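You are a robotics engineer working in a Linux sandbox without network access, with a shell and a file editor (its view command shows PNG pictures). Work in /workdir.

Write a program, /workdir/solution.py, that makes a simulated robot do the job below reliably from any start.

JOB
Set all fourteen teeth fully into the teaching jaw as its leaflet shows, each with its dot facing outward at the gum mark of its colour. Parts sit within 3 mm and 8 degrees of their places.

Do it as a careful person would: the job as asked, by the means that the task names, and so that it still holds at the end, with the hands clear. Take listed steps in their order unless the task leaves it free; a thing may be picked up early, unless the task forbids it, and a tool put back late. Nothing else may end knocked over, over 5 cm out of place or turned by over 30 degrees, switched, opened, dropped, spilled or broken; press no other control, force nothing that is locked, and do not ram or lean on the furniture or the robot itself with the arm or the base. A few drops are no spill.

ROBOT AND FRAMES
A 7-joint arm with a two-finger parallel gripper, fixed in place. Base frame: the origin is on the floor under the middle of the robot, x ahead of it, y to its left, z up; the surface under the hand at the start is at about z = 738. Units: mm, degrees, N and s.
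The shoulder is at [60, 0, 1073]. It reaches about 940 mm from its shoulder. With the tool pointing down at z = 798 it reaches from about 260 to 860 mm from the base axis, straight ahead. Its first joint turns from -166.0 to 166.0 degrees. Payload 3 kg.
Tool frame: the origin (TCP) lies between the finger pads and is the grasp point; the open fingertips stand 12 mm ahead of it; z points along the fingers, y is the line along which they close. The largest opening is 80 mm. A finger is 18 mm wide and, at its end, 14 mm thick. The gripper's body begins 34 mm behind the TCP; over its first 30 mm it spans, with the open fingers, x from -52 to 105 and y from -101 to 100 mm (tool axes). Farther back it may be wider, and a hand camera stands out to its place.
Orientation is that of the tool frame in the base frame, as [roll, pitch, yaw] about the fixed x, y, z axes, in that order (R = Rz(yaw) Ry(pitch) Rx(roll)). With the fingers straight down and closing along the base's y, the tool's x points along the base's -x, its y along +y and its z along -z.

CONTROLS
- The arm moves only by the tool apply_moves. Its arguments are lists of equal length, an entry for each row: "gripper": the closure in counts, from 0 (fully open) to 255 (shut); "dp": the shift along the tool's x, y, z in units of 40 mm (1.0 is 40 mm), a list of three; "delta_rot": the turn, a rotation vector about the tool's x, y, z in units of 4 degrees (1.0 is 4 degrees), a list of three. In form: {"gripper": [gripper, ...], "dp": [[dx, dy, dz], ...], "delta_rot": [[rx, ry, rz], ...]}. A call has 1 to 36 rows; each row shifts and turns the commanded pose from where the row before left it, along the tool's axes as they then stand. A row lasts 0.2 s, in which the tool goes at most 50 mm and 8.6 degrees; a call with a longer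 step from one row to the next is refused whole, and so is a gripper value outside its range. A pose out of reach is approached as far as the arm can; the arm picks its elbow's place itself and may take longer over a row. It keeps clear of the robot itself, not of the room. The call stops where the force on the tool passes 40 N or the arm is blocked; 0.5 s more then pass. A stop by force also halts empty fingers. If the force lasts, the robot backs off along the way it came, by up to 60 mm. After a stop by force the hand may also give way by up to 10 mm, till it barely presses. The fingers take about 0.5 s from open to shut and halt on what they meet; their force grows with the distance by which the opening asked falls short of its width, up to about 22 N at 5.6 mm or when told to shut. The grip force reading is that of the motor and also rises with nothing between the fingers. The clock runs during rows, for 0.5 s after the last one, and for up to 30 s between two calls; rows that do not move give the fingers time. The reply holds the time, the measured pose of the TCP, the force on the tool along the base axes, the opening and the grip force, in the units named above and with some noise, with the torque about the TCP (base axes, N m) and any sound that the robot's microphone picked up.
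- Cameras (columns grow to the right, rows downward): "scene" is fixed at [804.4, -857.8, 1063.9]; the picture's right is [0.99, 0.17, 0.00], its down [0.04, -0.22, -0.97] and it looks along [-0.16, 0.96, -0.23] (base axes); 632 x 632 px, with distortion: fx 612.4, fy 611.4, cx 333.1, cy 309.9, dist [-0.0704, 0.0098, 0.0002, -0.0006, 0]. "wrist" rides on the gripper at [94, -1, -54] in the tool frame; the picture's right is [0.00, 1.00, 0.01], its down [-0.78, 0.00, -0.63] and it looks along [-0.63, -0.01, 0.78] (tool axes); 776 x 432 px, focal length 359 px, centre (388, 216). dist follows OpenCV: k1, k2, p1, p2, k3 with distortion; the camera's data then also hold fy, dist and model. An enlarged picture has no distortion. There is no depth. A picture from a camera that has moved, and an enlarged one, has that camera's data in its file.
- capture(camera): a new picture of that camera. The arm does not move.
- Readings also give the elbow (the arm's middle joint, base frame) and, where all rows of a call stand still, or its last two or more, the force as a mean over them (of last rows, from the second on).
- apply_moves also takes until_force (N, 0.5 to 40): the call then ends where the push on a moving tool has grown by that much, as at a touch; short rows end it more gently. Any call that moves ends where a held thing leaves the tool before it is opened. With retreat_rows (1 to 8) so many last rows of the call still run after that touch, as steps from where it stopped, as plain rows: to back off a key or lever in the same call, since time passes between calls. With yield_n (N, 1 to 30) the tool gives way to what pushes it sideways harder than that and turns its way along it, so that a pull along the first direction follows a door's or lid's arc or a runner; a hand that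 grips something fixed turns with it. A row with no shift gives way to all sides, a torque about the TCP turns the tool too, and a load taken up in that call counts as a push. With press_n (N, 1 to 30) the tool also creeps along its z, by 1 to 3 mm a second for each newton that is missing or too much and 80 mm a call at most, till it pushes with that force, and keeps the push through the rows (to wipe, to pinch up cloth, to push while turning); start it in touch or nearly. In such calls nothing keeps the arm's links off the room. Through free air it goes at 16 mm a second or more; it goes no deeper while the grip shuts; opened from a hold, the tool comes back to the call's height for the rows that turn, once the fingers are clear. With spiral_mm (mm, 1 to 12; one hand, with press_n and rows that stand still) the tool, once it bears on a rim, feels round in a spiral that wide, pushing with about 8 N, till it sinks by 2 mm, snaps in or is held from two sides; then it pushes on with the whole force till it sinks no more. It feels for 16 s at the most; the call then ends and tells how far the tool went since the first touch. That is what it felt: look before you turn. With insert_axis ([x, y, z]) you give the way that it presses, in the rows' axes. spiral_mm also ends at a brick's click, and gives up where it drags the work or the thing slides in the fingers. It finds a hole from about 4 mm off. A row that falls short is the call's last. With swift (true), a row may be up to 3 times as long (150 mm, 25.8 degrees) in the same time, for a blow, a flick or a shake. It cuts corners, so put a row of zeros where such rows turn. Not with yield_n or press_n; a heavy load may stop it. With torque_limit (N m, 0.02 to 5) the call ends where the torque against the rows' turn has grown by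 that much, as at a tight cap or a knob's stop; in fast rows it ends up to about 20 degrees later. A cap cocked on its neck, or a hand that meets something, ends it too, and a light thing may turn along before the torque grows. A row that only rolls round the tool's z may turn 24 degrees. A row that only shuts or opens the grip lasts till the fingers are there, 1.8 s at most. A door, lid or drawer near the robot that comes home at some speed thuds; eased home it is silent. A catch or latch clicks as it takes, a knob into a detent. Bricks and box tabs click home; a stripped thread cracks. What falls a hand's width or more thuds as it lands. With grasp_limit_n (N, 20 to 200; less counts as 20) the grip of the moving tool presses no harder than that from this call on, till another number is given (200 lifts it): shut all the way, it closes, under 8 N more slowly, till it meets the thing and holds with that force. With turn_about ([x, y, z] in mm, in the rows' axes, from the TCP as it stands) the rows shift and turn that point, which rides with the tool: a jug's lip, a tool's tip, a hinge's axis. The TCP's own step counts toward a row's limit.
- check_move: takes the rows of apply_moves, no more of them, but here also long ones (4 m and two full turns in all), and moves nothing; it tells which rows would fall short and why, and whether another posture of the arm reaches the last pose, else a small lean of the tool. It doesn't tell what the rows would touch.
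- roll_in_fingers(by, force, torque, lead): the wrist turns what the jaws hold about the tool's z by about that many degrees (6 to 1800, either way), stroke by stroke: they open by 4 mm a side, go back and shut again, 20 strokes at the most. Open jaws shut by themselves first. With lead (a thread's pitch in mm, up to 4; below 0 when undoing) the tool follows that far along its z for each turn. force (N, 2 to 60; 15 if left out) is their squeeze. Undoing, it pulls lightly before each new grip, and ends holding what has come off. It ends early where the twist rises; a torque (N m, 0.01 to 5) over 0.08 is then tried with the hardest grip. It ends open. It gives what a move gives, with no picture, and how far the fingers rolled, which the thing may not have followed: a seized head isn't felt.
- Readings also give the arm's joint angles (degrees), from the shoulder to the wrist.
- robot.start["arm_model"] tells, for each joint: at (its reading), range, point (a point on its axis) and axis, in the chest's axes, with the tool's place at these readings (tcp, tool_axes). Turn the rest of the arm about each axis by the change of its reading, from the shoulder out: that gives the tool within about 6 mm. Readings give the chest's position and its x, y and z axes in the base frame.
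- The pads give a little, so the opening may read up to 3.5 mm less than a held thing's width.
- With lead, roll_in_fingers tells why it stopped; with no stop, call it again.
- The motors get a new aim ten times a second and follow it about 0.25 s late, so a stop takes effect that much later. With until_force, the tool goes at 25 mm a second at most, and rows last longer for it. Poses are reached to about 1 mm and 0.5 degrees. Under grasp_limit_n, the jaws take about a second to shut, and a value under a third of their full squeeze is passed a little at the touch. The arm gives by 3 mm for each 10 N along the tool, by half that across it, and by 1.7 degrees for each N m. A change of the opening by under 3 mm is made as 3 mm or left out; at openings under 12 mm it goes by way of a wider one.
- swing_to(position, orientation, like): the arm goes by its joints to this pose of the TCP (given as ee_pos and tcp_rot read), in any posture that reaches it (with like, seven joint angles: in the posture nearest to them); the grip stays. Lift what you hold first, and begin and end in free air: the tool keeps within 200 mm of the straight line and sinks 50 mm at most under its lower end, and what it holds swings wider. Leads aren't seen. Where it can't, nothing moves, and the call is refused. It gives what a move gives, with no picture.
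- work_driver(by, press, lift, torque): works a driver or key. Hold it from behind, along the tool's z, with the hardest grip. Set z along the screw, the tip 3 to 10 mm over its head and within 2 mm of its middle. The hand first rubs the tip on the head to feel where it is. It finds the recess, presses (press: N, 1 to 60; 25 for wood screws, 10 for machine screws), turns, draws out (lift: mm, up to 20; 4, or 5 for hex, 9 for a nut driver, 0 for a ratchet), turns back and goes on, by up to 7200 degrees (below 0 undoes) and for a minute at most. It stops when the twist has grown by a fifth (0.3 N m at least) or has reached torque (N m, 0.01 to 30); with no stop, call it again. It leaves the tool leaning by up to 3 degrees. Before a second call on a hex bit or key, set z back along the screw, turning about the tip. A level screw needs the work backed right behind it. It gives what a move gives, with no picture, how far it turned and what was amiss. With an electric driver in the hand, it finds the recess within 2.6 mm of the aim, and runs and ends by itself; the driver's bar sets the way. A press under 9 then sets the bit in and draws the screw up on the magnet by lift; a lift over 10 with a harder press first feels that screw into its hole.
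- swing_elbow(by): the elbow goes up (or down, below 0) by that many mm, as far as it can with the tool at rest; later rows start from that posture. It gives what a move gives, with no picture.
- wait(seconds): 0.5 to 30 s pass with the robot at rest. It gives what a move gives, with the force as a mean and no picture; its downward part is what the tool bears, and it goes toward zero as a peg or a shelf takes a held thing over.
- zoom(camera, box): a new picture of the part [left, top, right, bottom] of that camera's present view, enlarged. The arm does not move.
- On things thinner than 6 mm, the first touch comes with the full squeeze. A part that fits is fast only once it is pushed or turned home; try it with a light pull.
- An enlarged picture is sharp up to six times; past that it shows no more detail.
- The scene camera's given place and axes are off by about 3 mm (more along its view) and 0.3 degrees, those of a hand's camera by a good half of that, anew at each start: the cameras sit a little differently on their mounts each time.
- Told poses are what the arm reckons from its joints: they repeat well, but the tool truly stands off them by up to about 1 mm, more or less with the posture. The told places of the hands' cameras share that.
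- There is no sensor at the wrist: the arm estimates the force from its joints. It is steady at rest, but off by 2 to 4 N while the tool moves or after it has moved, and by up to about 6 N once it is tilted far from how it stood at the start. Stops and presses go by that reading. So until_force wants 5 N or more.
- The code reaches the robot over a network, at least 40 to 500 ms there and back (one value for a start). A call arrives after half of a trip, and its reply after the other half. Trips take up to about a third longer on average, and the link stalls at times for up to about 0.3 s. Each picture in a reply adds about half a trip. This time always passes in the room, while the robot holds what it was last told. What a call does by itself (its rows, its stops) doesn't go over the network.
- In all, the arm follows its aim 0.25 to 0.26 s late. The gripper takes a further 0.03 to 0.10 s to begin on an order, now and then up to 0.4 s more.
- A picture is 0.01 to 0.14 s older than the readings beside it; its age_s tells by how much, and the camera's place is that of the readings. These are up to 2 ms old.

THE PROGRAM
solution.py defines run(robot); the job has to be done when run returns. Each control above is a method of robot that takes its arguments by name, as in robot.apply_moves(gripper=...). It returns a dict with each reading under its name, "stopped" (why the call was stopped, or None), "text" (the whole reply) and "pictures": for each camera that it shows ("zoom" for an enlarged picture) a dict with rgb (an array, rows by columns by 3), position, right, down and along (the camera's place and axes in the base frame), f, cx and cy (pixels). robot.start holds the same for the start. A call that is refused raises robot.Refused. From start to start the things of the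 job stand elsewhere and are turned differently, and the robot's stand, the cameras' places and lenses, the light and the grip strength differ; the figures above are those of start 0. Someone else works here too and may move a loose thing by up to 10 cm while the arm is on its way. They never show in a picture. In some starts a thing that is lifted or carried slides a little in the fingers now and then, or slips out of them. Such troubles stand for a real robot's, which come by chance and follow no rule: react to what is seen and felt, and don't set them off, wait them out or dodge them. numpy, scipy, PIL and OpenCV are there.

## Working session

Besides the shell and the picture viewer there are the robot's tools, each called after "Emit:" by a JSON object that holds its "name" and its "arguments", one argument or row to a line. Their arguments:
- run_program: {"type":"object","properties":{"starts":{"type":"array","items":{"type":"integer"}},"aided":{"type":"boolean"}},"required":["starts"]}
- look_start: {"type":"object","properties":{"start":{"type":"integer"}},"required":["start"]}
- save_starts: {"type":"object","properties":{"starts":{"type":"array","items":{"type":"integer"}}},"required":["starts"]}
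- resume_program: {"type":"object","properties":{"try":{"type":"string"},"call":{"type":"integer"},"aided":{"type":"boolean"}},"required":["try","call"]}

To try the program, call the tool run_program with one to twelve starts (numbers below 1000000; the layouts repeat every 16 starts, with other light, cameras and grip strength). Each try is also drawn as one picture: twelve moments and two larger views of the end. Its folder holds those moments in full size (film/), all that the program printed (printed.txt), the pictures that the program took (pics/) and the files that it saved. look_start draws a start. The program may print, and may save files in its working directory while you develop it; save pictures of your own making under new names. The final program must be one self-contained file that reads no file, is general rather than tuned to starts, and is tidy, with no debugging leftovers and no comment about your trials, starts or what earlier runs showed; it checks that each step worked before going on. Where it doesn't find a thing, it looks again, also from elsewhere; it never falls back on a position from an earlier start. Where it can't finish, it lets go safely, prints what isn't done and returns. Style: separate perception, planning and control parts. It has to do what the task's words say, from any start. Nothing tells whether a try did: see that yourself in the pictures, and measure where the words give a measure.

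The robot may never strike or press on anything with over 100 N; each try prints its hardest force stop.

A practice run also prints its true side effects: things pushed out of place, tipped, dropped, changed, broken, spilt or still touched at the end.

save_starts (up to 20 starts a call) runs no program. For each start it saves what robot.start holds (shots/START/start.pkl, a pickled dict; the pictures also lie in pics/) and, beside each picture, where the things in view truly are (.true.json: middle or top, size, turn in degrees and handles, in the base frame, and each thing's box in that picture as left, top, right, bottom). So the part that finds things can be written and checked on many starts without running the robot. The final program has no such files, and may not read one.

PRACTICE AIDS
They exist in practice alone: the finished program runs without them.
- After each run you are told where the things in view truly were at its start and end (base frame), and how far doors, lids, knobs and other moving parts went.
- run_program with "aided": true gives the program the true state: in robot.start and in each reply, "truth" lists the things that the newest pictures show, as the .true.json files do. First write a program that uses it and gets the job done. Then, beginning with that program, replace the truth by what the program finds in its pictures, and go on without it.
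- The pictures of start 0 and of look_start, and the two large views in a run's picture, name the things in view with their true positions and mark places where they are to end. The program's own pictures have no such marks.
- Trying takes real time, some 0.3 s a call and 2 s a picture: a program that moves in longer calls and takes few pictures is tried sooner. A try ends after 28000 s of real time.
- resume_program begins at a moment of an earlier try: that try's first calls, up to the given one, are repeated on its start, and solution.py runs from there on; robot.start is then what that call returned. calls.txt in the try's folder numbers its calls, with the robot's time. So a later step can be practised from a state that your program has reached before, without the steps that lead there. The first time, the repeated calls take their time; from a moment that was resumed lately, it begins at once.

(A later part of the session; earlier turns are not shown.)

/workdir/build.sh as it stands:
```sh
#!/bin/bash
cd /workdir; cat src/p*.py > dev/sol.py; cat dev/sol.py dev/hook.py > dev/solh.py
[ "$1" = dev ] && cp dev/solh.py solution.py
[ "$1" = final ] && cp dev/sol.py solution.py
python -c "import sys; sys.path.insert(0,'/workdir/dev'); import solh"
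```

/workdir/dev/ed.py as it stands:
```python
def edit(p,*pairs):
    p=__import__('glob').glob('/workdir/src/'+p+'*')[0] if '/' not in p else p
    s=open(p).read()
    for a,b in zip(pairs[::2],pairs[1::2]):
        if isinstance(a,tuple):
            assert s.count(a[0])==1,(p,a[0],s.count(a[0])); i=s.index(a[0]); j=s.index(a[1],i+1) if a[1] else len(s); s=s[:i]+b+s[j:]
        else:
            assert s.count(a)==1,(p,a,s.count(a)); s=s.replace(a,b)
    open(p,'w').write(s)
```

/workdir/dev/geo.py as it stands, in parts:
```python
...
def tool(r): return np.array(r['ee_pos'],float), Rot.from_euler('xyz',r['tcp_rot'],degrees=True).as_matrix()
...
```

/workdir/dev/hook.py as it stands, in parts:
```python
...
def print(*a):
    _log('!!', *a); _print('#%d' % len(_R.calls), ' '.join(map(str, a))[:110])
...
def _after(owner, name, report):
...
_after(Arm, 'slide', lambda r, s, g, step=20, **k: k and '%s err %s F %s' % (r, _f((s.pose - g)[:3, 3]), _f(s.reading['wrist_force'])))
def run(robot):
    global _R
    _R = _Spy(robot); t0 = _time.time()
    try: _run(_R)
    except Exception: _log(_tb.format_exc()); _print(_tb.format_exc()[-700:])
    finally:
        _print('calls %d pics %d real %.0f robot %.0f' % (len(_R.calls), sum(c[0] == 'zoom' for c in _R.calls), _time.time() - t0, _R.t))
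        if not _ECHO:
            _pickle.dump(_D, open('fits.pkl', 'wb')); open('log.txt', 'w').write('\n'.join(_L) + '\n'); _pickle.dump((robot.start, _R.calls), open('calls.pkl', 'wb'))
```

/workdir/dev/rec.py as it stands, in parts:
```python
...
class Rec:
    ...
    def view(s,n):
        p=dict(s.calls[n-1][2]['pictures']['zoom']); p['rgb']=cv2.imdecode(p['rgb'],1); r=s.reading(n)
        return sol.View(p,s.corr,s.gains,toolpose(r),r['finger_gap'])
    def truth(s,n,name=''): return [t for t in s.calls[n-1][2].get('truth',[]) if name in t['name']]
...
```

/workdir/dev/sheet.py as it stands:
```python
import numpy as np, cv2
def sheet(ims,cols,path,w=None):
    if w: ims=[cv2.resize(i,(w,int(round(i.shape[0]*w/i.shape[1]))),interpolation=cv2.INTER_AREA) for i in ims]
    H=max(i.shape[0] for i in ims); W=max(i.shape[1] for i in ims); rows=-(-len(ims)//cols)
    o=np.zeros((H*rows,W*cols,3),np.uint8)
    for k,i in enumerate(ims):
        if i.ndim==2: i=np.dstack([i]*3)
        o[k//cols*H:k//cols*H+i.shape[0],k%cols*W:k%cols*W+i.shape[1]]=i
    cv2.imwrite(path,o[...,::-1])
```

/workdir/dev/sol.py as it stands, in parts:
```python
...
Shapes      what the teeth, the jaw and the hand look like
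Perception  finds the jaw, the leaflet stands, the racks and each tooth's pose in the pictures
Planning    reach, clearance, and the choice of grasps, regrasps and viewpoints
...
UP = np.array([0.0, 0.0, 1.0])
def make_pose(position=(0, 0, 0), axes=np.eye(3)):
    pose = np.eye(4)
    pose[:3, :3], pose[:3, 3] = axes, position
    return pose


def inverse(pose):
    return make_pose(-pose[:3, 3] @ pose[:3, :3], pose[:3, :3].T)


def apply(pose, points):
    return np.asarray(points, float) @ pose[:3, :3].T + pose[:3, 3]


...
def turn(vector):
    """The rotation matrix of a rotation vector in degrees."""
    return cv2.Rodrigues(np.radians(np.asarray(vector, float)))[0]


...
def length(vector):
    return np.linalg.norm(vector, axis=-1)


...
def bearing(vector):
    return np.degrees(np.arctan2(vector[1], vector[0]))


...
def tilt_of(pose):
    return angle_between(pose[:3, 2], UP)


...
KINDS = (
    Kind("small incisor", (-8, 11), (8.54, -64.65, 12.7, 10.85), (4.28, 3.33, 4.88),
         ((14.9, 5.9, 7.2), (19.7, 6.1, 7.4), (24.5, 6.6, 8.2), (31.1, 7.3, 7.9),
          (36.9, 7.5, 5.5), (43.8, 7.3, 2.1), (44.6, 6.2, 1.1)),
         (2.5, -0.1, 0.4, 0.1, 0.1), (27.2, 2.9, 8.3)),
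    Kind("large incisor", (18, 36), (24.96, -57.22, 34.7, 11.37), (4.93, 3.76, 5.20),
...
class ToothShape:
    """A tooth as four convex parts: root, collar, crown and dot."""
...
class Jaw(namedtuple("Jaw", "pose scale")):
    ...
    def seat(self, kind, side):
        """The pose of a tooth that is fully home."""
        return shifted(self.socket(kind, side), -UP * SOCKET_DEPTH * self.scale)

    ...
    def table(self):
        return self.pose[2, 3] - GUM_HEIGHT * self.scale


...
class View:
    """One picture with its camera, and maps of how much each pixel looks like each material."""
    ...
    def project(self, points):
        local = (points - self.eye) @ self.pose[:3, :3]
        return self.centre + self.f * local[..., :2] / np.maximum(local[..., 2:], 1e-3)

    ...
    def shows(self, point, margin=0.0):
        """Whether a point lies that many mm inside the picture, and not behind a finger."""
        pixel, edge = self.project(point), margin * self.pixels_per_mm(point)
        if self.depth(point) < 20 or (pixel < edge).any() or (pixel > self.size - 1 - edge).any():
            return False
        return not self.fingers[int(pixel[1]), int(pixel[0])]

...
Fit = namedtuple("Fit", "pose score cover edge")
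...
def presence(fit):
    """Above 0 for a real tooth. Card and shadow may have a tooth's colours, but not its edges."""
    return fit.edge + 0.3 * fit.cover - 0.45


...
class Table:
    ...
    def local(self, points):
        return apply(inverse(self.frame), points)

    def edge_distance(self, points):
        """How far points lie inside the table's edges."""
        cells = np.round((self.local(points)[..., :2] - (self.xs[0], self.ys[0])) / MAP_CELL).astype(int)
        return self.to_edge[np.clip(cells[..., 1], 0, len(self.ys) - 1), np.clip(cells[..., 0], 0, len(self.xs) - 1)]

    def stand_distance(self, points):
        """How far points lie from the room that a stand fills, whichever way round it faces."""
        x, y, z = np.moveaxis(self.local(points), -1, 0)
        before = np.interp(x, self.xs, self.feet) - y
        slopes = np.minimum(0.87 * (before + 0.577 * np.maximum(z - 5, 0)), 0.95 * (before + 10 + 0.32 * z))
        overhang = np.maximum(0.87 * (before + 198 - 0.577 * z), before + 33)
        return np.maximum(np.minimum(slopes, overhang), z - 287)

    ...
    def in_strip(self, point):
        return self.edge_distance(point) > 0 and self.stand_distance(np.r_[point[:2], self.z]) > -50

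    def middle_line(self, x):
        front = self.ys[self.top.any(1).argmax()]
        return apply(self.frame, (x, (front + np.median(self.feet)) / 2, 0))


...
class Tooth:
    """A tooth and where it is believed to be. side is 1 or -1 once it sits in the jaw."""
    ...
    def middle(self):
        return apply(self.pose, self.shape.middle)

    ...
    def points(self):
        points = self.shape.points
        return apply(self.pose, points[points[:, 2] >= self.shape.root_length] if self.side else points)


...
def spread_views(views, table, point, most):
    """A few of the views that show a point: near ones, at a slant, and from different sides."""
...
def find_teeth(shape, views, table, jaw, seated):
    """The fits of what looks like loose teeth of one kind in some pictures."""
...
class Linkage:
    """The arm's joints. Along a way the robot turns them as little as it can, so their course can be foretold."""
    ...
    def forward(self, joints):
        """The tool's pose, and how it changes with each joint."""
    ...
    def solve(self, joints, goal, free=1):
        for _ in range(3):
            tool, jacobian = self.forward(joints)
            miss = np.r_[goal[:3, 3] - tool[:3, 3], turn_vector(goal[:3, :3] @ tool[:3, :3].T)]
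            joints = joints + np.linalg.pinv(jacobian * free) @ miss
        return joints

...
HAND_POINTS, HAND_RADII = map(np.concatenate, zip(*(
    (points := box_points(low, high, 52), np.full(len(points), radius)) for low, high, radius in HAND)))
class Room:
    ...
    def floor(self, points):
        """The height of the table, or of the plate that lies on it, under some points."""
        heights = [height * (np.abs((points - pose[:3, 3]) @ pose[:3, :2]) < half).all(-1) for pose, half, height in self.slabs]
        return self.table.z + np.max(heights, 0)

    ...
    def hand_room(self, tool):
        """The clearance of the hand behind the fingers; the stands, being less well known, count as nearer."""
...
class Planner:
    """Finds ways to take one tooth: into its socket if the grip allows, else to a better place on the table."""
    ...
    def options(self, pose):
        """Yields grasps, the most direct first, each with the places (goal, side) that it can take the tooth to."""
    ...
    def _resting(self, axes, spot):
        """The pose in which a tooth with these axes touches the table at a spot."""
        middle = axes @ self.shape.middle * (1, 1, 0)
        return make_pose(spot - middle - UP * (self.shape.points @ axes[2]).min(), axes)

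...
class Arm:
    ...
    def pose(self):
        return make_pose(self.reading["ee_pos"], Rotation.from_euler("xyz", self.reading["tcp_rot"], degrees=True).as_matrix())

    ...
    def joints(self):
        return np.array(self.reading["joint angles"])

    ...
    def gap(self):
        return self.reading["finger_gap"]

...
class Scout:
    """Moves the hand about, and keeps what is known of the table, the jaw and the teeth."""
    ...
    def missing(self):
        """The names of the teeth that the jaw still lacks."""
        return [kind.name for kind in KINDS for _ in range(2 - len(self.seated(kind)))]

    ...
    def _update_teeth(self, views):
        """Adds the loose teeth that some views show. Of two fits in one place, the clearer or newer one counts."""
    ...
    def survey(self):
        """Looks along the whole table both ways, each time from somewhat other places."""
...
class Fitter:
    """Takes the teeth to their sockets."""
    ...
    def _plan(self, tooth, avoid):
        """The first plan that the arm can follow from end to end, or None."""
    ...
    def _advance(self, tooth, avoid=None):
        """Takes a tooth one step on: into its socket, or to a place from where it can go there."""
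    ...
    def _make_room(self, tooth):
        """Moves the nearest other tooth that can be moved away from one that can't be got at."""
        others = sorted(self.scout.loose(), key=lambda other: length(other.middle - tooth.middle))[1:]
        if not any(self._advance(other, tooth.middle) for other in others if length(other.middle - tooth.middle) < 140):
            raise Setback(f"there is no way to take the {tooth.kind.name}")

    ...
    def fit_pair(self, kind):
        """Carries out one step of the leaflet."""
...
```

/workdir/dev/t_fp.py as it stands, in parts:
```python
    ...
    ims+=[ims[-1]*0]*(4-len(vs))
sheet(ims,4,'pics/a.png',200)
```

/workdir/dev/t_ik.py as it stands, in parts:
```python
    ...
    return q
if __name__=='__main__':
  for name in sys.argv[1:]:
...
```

```bash
cd /workdir && export OMP_NUM_THREADS=1 && cat > dev/t_sim.py <<'E'
"""kinematic dry run: t_sim.py job S..  |  t_sim.py mc N S.."""
import sys,pickle,time,os; sys.path.insert(0,'dev')
import sol; from sol import *
np.set_printoptions(precision=0,suppress=True,linewidth=170)
START=pickle.load(open('shots/0/start.pkl','rb'))
def world(s):
    f=f'dev/world{s}.pkl'
    if not os.path.exists(f):
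        import t_plan; tb,jaw,teeth=t_plan.world(s); pickle.dump((tb,jaw,[(KINDS.index(t.kind),t.pose) for t in teeth]),open(f,'wb'))
    tb,jaw,o=pickle.load(open(f,'rb')); return tb,jaw,[Tooth(ToothShape(KINDS[i],jaw.scale),p) for i,p in o]
class Fake:
    class Refused(Exception): pass
    def __init__(s): s.start=START; s.L=Linkage(START); s.q=np.array(START['joint angles']); s.gap=80; s.width=20; s.swings=0; s.qs=[]
    def r(s):
        T=s.L.forward(s.q)[0]; s.qs.append(s.q)
        return {'ee_pos':T[:3,3],'tcp_rot':Rotation.from_matrix(T[:3,:3]).as_euler('xyz',degrees=True),'joint angles':s.q,'finger_gap':s.gap,'stopped':None}
    def apply_moves(s,gripper,dp,delta_rot,**k):
        T=s.L.forward(s.q)[0]
        for p,r in zip(dp,delta_rot): T=T@make_pose(np.array(p)*40,turn(np.array(r)*4)); s.q=s.L.solve(s.q,T)
        s.gap=s.width-1.2 if gripper[-1]==255 else 80*(1-gripper[-1]/255); return s.r()
    def check_move(s,**k): return {}
    def swing_to(s,like,**k):
        a=s.L.forward(s.q)[0]; m=s.L.forward((s.q+like)/2)[0]; DEV.append(length(apply(a,HAND_POINTS)-apply(m,HAND_POINTS)).max()); s.q=np.array(like); s.swings+=1; return s.r()
DEV=[0]
class V:
    def __init__(s,arm): s.eye=(arm.pose@arm.camera.mount)[:3,3]
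Arm.look=lambda s,*a:V(s); Scout.hidden_from=lambda *a:None; sol.still_there=lambda *a:True; sol.settle=lambda sh,p,*a:p; sol.fit_held=lambda sh,g,*a:g
Scout.jaw_in=lambda s,v:s.jaw; Scout.socket_fit=lambda s,t,v:Fit(t.pose,1,1,1); Scout.find_jaw_again=lambda s:None; Scout._update_teeth=lambda *a:None
_insp=Scout.inspect
def insp(s,t):
    sol.locate=lambda *a:[Fit(t.pose,1,1,1)]; v=_insp(s,t)
    if len(v)<2: print('   few views',t.middle)
    return v
Scout.inspect=insp
LOG=[]; _plan=Fitter._plan
def plan(s,t,avoid):
    t0=time.time(); p=_plan(s,t,avoid); dt=time.time()-t0
    if p is None: LOG.append('%s %s t%d NONE %.0fs'%(t.kind.name,t.middle[:2],tilt_of(t.pose),dt)); return p
    g=p.grasp; s.arm.robot.width=g.width; c=apply(inverse(g.held),(0,0,3)); tool=p.goal@inverse(g.held); room=s.scout.room(t)
    if not p.side or dt>2: LOG.append('%s %s t%d h%d phi%d p%+d o+%d (%.0f) -> %s t%d p%+d (%.0f) %.0fs'%(t.kind.name,t.middle[:2],tilt_of(t.pose),c[2]/t.shape.scale,bearing(np.abs(g.held[1,:2])),np.degrees(np.arcsin(g.tool[2,0])),g.opening-g.width,room.hand_room(g.tool),p.side or p.goal[:2,3],tilt_of(p.goal),np.degrees(np.arcsin(tool[2,0])),room.hand_room(tool),dt))
    return p
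Fitter._plan=plan
def setup(s):
    tb,jaw,teeth=world(s); R=Fake(); arm=Arm(R); sc=Scout(arm); sc.table,sc.jaw,sc.teeth=tb,jaw,teeth; LOG.clear(); return R,sc,Fitter(arm,sc)
def scatter(s,seed):
    rng=np.random.default_rng(seed+1000*s); R,sc,F=setup(s); i=rng.integers(14); t=sc.teeth[i]
    for j,o in enumerate(sc.teeth[:i]): o.side=(1,-1)[j%2]; o.pose=sc.jaw.seat(o.kind,o.side)
    room=sc.room(t); P=Planner(room,t.shape); G=sc.table.grid.reshape(-1,3)
    while 1:
        p=G[rng.integers(len(G))].copy(); p[2]=room.floor(p)
        if not(380<length(p[:2])<880) or sc.table.edge_distance(p)<10 or abs(sc.table.local(p)[0])>450: continue
        t.pose=P._resting(turn(UP*rng.uniform(0,360))@turn((0,85,0))@turn(UP*rng.choice([0,90,180,270,0,180,30])),p)
        if sc.table.stand_distance(t.points).min()>0 and cKDTree(room.points[:,:2]).query(t.points[:,:2])[0].min()>3: return R,sc,F,t
if __name__=='__main__':
  if sys.argv[1]=='job':
    for s in map(int,sys.argv[2:]):
        R,sc,F=setup(s); t0=time.time(); sol.MOST_SETBACKS=3
        for k in KINDS: F.fit_pair(k)
        print('start',s,sc.missing(),'swings',R.swings,'dev %.1f'%max(DEV),'q',np.min(R.qs,0),np.max(R.qs,0),'%.0fs'%(time.time()-t0)); [print('   ',l) for l in LOG]
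  else:
    for s in map(int,sys.argv[3:]):
      res=[]
      for seed in range(int(sys.argv[2])):
        R,sc,F,t=scatter(s,seed); info='stand %.0f near %.0f floor %.0f'%(sc.table.stand_distance(t.points).min(),cKDTree(sc.room(t).points[:,:2]).query(t.points[:,:2])[0].min(),t.points[:,2].min()-sc.table.z)
        try:
            for n in range(6):
                if not F._advance(t): F._make_room(t)
                if t.side: break
        except Setback as e: LOG.append(str(e))
        res.append(n+1 if t.side else 0)
        if not t.side or n>3: print(' seed',seed,info,*LOG[:3],sep='\n     ',flush=True)
      print('start',s,res,flush=True)
E
(timeout 570 python dev/t_sim.py job 0 2 3 6 > /tmp/a.txt 2>&1 &  timeout 570 python dev/t_sim.py job 10 7 11 15 > /tmp/b.txt 2>&1; wait); cat /tmp/a.txt /tmp/b.txt
```

```text
numpy/_core/fromnumeric.py:3860: RuntimeWarning: Mean of empty slice.
  return _methods._mean(a, axis=axis, dtype=dtype,
numpy/_core/_methods.py:144: RuntimeWarning: invalid value encountered in scalar divide
  ret = ret.dtype.type(ret / rcount)
Traceback (most recent call last):
  File "/workdir/dev/t_sim.py", line 57, in <module>
    R,sc,F=setup(s); t0=time.time(); sol.MOST_SETBACKS=3
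           ~~~~~^^^
  File "/workdir/dev/t_sim.py", line 44, in setup
    tb,jaw,teeth=world(s); R=Fake(); arm=Arm(R); sc=Scout(arm); sc.table,sc.jaw,sc.teeth=tb,jaw,teeth; LOG.clear(); return R,sc,Fitter(arm,sc)
                 ~~~~~^^^
  File "/workdir/dev/t_sim.py", line 9, in world
    import t_plan; tb,jaw,teeth=t_plan.world(s); pickle.dump((tb,jaw,[(KINDS.index(t.kind),t.pose) for t in teeth]),open(f,'wb'))
                                ~~~~~~~~~~~~^^^
  File "/workdir/dev/t_plan.py", line 14, in world
    vs=spread_views(V[:10],tb,c,4); p=locate(sh,c,10,vs,[v.fingers for v in vs],tb.z)[0].pose
                                      ~~~~~~~~~~~~~~~~~~~~~~~~~~~~~~~~~~~~~~~~~~~~~~~^^^
IndexError: list index out of range
start 10 [] swings 34 dev 8.4 q [ -50.77   -6.19  -49.08   43.86  -55.45    6.14 -183.41] [ 82.37  88.23  63.99 164.92 102.76  96.06 102.62] 20s
    large incisor [941.34 -64.61] t86 h17 phi31 p+39 o+41 (4) -> [ 700.1  -135.25] t85 p+40 (14) 4s
    large incisor [ 693.94 -110.  ] t85 h32 phi31 p-20 o+14 (9) -> [ 693.94 -110.  ] t0 p+65 (8) 1s
    large premolar [626.3  -30.07] t82 h28 phi81 p-25 o+14 (19) -> [653.53 -81.45] t0 p+57 (14) 1s
    small molar [730.18 106.98] t44 h27 phi49 p+5 o+16 (17) -> [297.23 387.68] t0 p+48 (22) 0s
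start 7 [] swings 35 dev 9.7 q [ -35.78    3.54  -53.42   48.29  -63.18   11.84 -188.39] [ 85.82  78.9   58.04 156.44  47.41  62.81  97.63] 19s
    small incisor [386. 562.] t0 h33 phi0 p+0 o+7 (21) -> [700.03  42.53] t0 p+0 (23) 2s
    large incisor [438. 542.] t0 h27 phi0 p-5 o+13 (17) -> [700.03  42.53] t0 p-4 (23) 1s
    small premolar [359. 598.] t0 h28 phi0 p+0 o+14 (18) -> [690.86  50.27] t0 p+0 (28) 1s
    large premolar [450. 485.] t0 h28 phi0 p+0 o+13 (44) -> [690.86  50.27] t0 p+0 (23) 1s
    small molar [931.  55.] t0 h28 phi75 p+35 o+14 (27) -> [683.12  41.09] t0 p+35 (31) 3s
start 11 [] swings 34 dev 10.2 q [ -60.15  -12.62  -59.96   63.16  -50.98    6.98 -195.24] [ 95.92  62.33  58.42 168.52  56.56  66.75 105.02] 12s
    large molar [384. 486.] t0 h27 phi0 p+0 o+14 (18) -> [243.77 377.24] t0 p+0 (66) 1s
    small molar [739.  73.] t0 h27 phi0 p+0 o+14 (28) -> [243.77 377.24] t0 p+0 (60) 1s
start 15 [] swings 28 dev 11.7 q [ -34.37  -11.66  -75.51   55.89 -115.47   -5.87 -183.31] [ 91.62  68.15  71.6  165.18  64.42  66.    93.52] 13s
    large premolar [465.53 330.19] t55 h32 phi9 p+0 o+14 (21) -> [ 782.63 -140.5 ] t0 p+55 (16) 1s
    large molar [437. 462.] t0 h28 phi0 p+0 o+14 (14) -> [ 799.57 -139.49] t0 p+0 (28) 1s
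```

```bash
cd /workdir && export OMP_NUM_THREADS=1 && cat > dev/mkworld.py <<'E'
import sys; sys.path.insert(0,'dev')
from rec import *
from sol import *
class A: pass
for name in sys.argv[1:]:
    r=Rec(name); sc=Scout(A()); sc.jaw,sc.table,sc.surveys=r.jaw,r.table(),1; sc.shapes={k:ToothShape(k,r.jaw.scale) for k in KINDS}
    n=int(re.search(r'#(\d+) find_teeth',r.log)[1]); sc._update_teeth([r.view(p) for p in [p for p in r.pics if p<=n][-10:]])
    tr=[t for p in r.pics if p<=n for t in r.truth(p)]
    print(name,len(sc.teeth),np.array([min(length(t.middle-x['centre']) for x in tr if t.kind.name in x['name']) for t in sc.teeth]))
    pickle.dump((sc.table,sc.jaw,sorted([(KINDS.index(t.kind),t.pose) for t in sc.teeth],key=lambda x:x[0])),open('dev/world%d.pkl'%(int(name.split('start')[1])%16),'wb'))
E
sed -i 's/^class V:/np.set_printoptions(precision=0)\nclass V:/; s/    tb,jaw,o=pickle.load(open(f/    np.set_printoptions(precision=0); tb,jaw,o=pickle.load(open(f/' dev/t_sim.py
(python dev/mkworld.py 010_start0 010_start2 & python dev/mkworld.py 009_start4 010_start13; wait)
(timeout 400 python dev/t_sim.py job 0 2 3  > /tmp/a.txt 2>&1 &  timeout 400 python dev/t_sim.py job 6 4 13 > /tmp/b.txt 2>&1; wait); cat /tmp/a.txt /tmp/b.txt
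```

```text
009_start4 14 [0.8 0.4 1.  1.1 0.3 0.7 0.8 0.3 1.5 1.5 0.8 1.6 0.6 0.7]
010_start13 14 [0.6 0.6 0.7 0.4 0.5 1.2 0.9 0.6 0.4 0.7 1.  1.2 0.9 1.2]
010_start0 13 [0.5 0.5 0.9 0.9 0.8 0.7 0.7 0.6 0.9 0.7 0.9 0.6 0.1]
010_start2 14 [1.2 0.8 0.2 0.7 1.4 0.7 0.7 1.1 0.5 0.9 0.2 0.9 0.9 1.5]
start 0 ['large molar'] swings 48 dev 6.0 q [ -59.  -27.  -49.   56.  -82.    6. -180.] [ 92.  67.  83. 170.  59.  66.  99.] 22s
    small incisor [289. 321.] t84 h23 phi10 p+10 o+14 (13) -> [671. 111.] t85 p+9 (19) 2s
    small incisor [684.  93.] t85 h36 phi79 p-20 o+14 (7) -> [ 709. -179.] t0 p+65 (8) 1s
    large incisor [861. -24.] t0 h27 phi59 p-10 o+14 (16) -> [684.  93.] t0 p-9 (31) 1s
    large incisor [259. 348.] t86 h32 phi85 p+45 o+14 (10) -> [243. 338.] t0 p-41 (4) 2s
    small molar [425. 448.] t0 h27 phi14 p-5 o+14 (14) -> [578. -22.] t0 p-4 (59) 1s
start 2 [] swings 32 dev 7.4 q [  -4.   -1.  -52.   56.  -51.    5. -192.] [155.  68.  59. 159.  80.  79.  96.] 16s
    small incisor [ 63. 644.] t0 h30 phi0 p-5 o+14 (17) -> [663. 363.] t0 p-4 (36) 1s
    large incisor [-40. 453.] t84 h28 phi39 p-14 o+14 (12) -> [686. 354.] t85 p-14 (32) 2s
    large incisor [663. 363.] t85 h32 phi39 p-20 o+14 (13) -> [663. 363.] t0 p+65 (6) 1s
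start 3 [] swings 18 dev 7.4 q [ -13.   10.  -49.   55.  -50.   12. -190.] [ 93.  67.  52. 149.  43.  61.  88.] 10s
start 6 [] swings 21 dev 7.5 q [ -14.   12.  -49.   47.  -43.   22. -190.] [115.  80.  47. 142.  54.  85.  91.] 16s
    small incisor [515. 573.] t0 h27 phi0 p-5 o+14 (17) -> [709.  37.] t0 p-4 (27) 1s
    large incisor [923.  65.] t0 h28 phi30 p+29 o+14 (45) -> [709.  37.] t0 p+29 (16) 3s
start 4 [] swings 26 dev 7.9 q [ -14.    1.  -57.   67.  -34.   14. -193.] [123.  61.  43. 157.  50.  58.  95.] 13s
    small incisor [234. 555.] t0 h28 phi0 p+0 o+14 (21) -> [648. 225.] t0 p+0 (24) 1s
    large molar [686.  -2.] t0 h28 phi89 p+0 o+14 (32) -> [815. -68.] t0 p+0 (24) 1s
start 13 [] swings 26 dev 8.2 q [ -10.   13.  -54.   50.  -58.   15. -186.] [ 94.  73.  48. 143.  48.  61.  79.] 11s
```

```bash
cd /workdir && export OMP_NUM_THREADS=1 && python - <<'E'
import sys; sys.path.insert(0,'dev')
from rec import *
from sol import *
r=Rec('010_start0'); T=r.table(); n=int(re.search(r'#(\d+) find_teeth',r.log)[1]); V=[r.view(p) for p in [p for p in r.pics if p<=n][-10:]]
sh=ToothShape(KINDS[5],r.jaw.scale)
for f in find_teeth(sh,V,T,r.jaw,[]): print(apply(f.pose,sh.middle),np.array(f[1:])*100)
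for t in r.start['truth']:
    if 'large molar' in t['name']:
        c=np.array(t['centre']); print(c,T.local(c),[int(v.shows(c,25)) for v in V],T.in_strip(c))
import glob,json
xs=[]
for s in range(16):
    tr=json.load(open(glob.glob(f'shots/{s}/pics/*scene.true.json')[0])); tr=tr if isinstance(tr,list) else list(tr.values())[0]
    j=[t for t in tr if t['name']=='teaching jaw'][0]; P=np.array([t['centre'] for t in tr if t['name'].endswith(' tooth')])[:,:2]-j['centre'][:2]
    d=np.linalg.svd(P-P.mean(0))[2][0]; d*=np.sign(d[0]); xs.append((s,int((P@d).min()),int((P@d).max())))
print(xs)
E
```

```text
[295.  289.3 758.4] [135.6  79.8  55.8]
[295.1 289.3 758.4] [133.   76.5  56.7]
[295. 289. 759.] [-256.6  -70.9   19.9] [1, 1, 0, 0, 0, 0, 0, 0, 1, 1] True
[ 754. -275.  759.] [ 468.9 -120.1   19.9] [0, 0, 0, 0, 1, 0, 0, 0, 0, 0] TrueTraceback (most recent call last):
  File "<stdin>", line 14, in <module>
TypeError: 'float' object is not iterable
```

```bash
cd /workdir && export OMP_NUM_THREADS=1 && python - <<'E'
import sys; sys.path.insert(0,'dev')
from ed import edit
edit('p9',('        stations = [(x + offset','    def take_stock'),'''        points = [self.table.middle_line(x + offset) + UP * 20 for x in range(-450, 451, 150)]
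        points = [point for point in points if length(point[:2]) < 950]
        stations = [(point, along + 180 + swing) for point in points] + [(point, along - swing) for point in points[::-1]]
        self._update_teeth(list(filter(None, itertools.starmap(self.look_over, stations))))

''','(0, 70, -70)[self','(0, 50, -50)[self')
E
./build.sh; cat > dev/t_cov.py <<'E'
import sys; sys.path.insert(0,'dev')
from t_sim import *; from sheet import sheet
def look(s,*a):
    P=s.pose@s.camera.mount; return View(dict(START['pictures']['wrist'],f=390.,position=P[:3,3],right=P[:3,0],down=P[:3,1],along=P[:3,2]),tool=s.pose)
Arm.look=look; VS=[]; Scout._update_teeth=lambda s,v:VS.append(v); ims=[]
for s in (0,2,4,6,7,10,13,15):
    R,sc,F=setup(s); sc.survey(); G=sc.table.grid[::8,::8]+UP*20
    n=np.array([[len(spread_views(VS[-1],sc.table,p,3))+1 if sc.table.edge_distance(p)>0 and sc.table.stand_distance(p)>0 and length(p[:2])<950 else 0 for p in row] for row in G])
    im=cv2.resize(np.array([(0,0,0),(255,0,0),(255,160,0),(200,255,0),(0,160,0)],np.uint8)[n],None,fx=6,fy=6,interpolation=0)
    for t in sc.teeth: l=sc.table.local(t.middle); cv2.circle(im,(int((l[0]+648)/16*6),int((l[1]+348)/16*6)),4,(255,255,255),-1)
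    ims.append(im[::-1].copy()); print(s,len(VS[-1]),end='; ')
sheet(ims,2,'pics/a.png',400)
E
python dev/t_cov.py
```

```text
0 14; 2 14; 4 14; 6 14; 7 14; 10 14; 13 14; 15 14; 
```

View /workdir/pics/a.png

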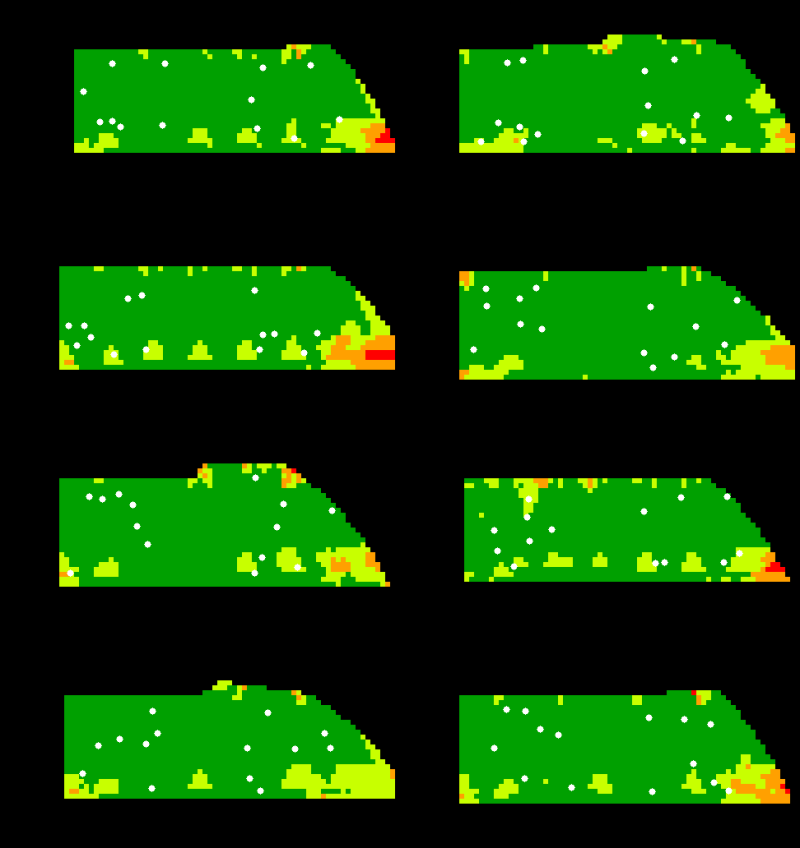

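```bash
cd /workdir && export OMP_NUM_THREADS=1 && python - <<'E'
import sys; sys.path.insert(0,'dev')
from ed import edit
edit('p9','range(-450, 451, 150)','range(-400, 561, 160)')
edit('p5','(front + np.median(self.feet)) / 2','0.56 * front + 0.44 * np.median(self.feet)')
edit('dev/hook.py','''def run(robot):
    global _R''','''def _leaflet(r, s):
    v = View(_R.start['pictures']['scene']); t = s.table
    p = v.project(apply(t.frame, [(x, np.median(t.feet) + y, z) for x in (-30, 520) for y, z in ((0, 0), (160, 280))]))
    lo, hi = np.clip(p.min(0) - 5, 0, 600), np.clip(p.max(0) + 5, 30, 631)
    cv2.imwrite('leaflet.png', _R.r.zoom(camera='scene', box=[*map(float, lo), *map(float, hi)])['pictures']['zoom']['rgb'][..., ::-1]); _R.calls.append(('scene', {}, {}))
_after(Fitter, 'review', lambda r, f: _leaflet(r, f.scout))
def run(robot):
    global _R''')
E
./build.sh dev
(nohup python dev/t_sim.py mc 25 0 4 > /tmp/mc_a.txt 2>&1 &) ; (nohup python dev/t_sim.py mc 25 2 13 > /tmp/mc_b.txt 2>&1 &)
```

```text
(no output)
```

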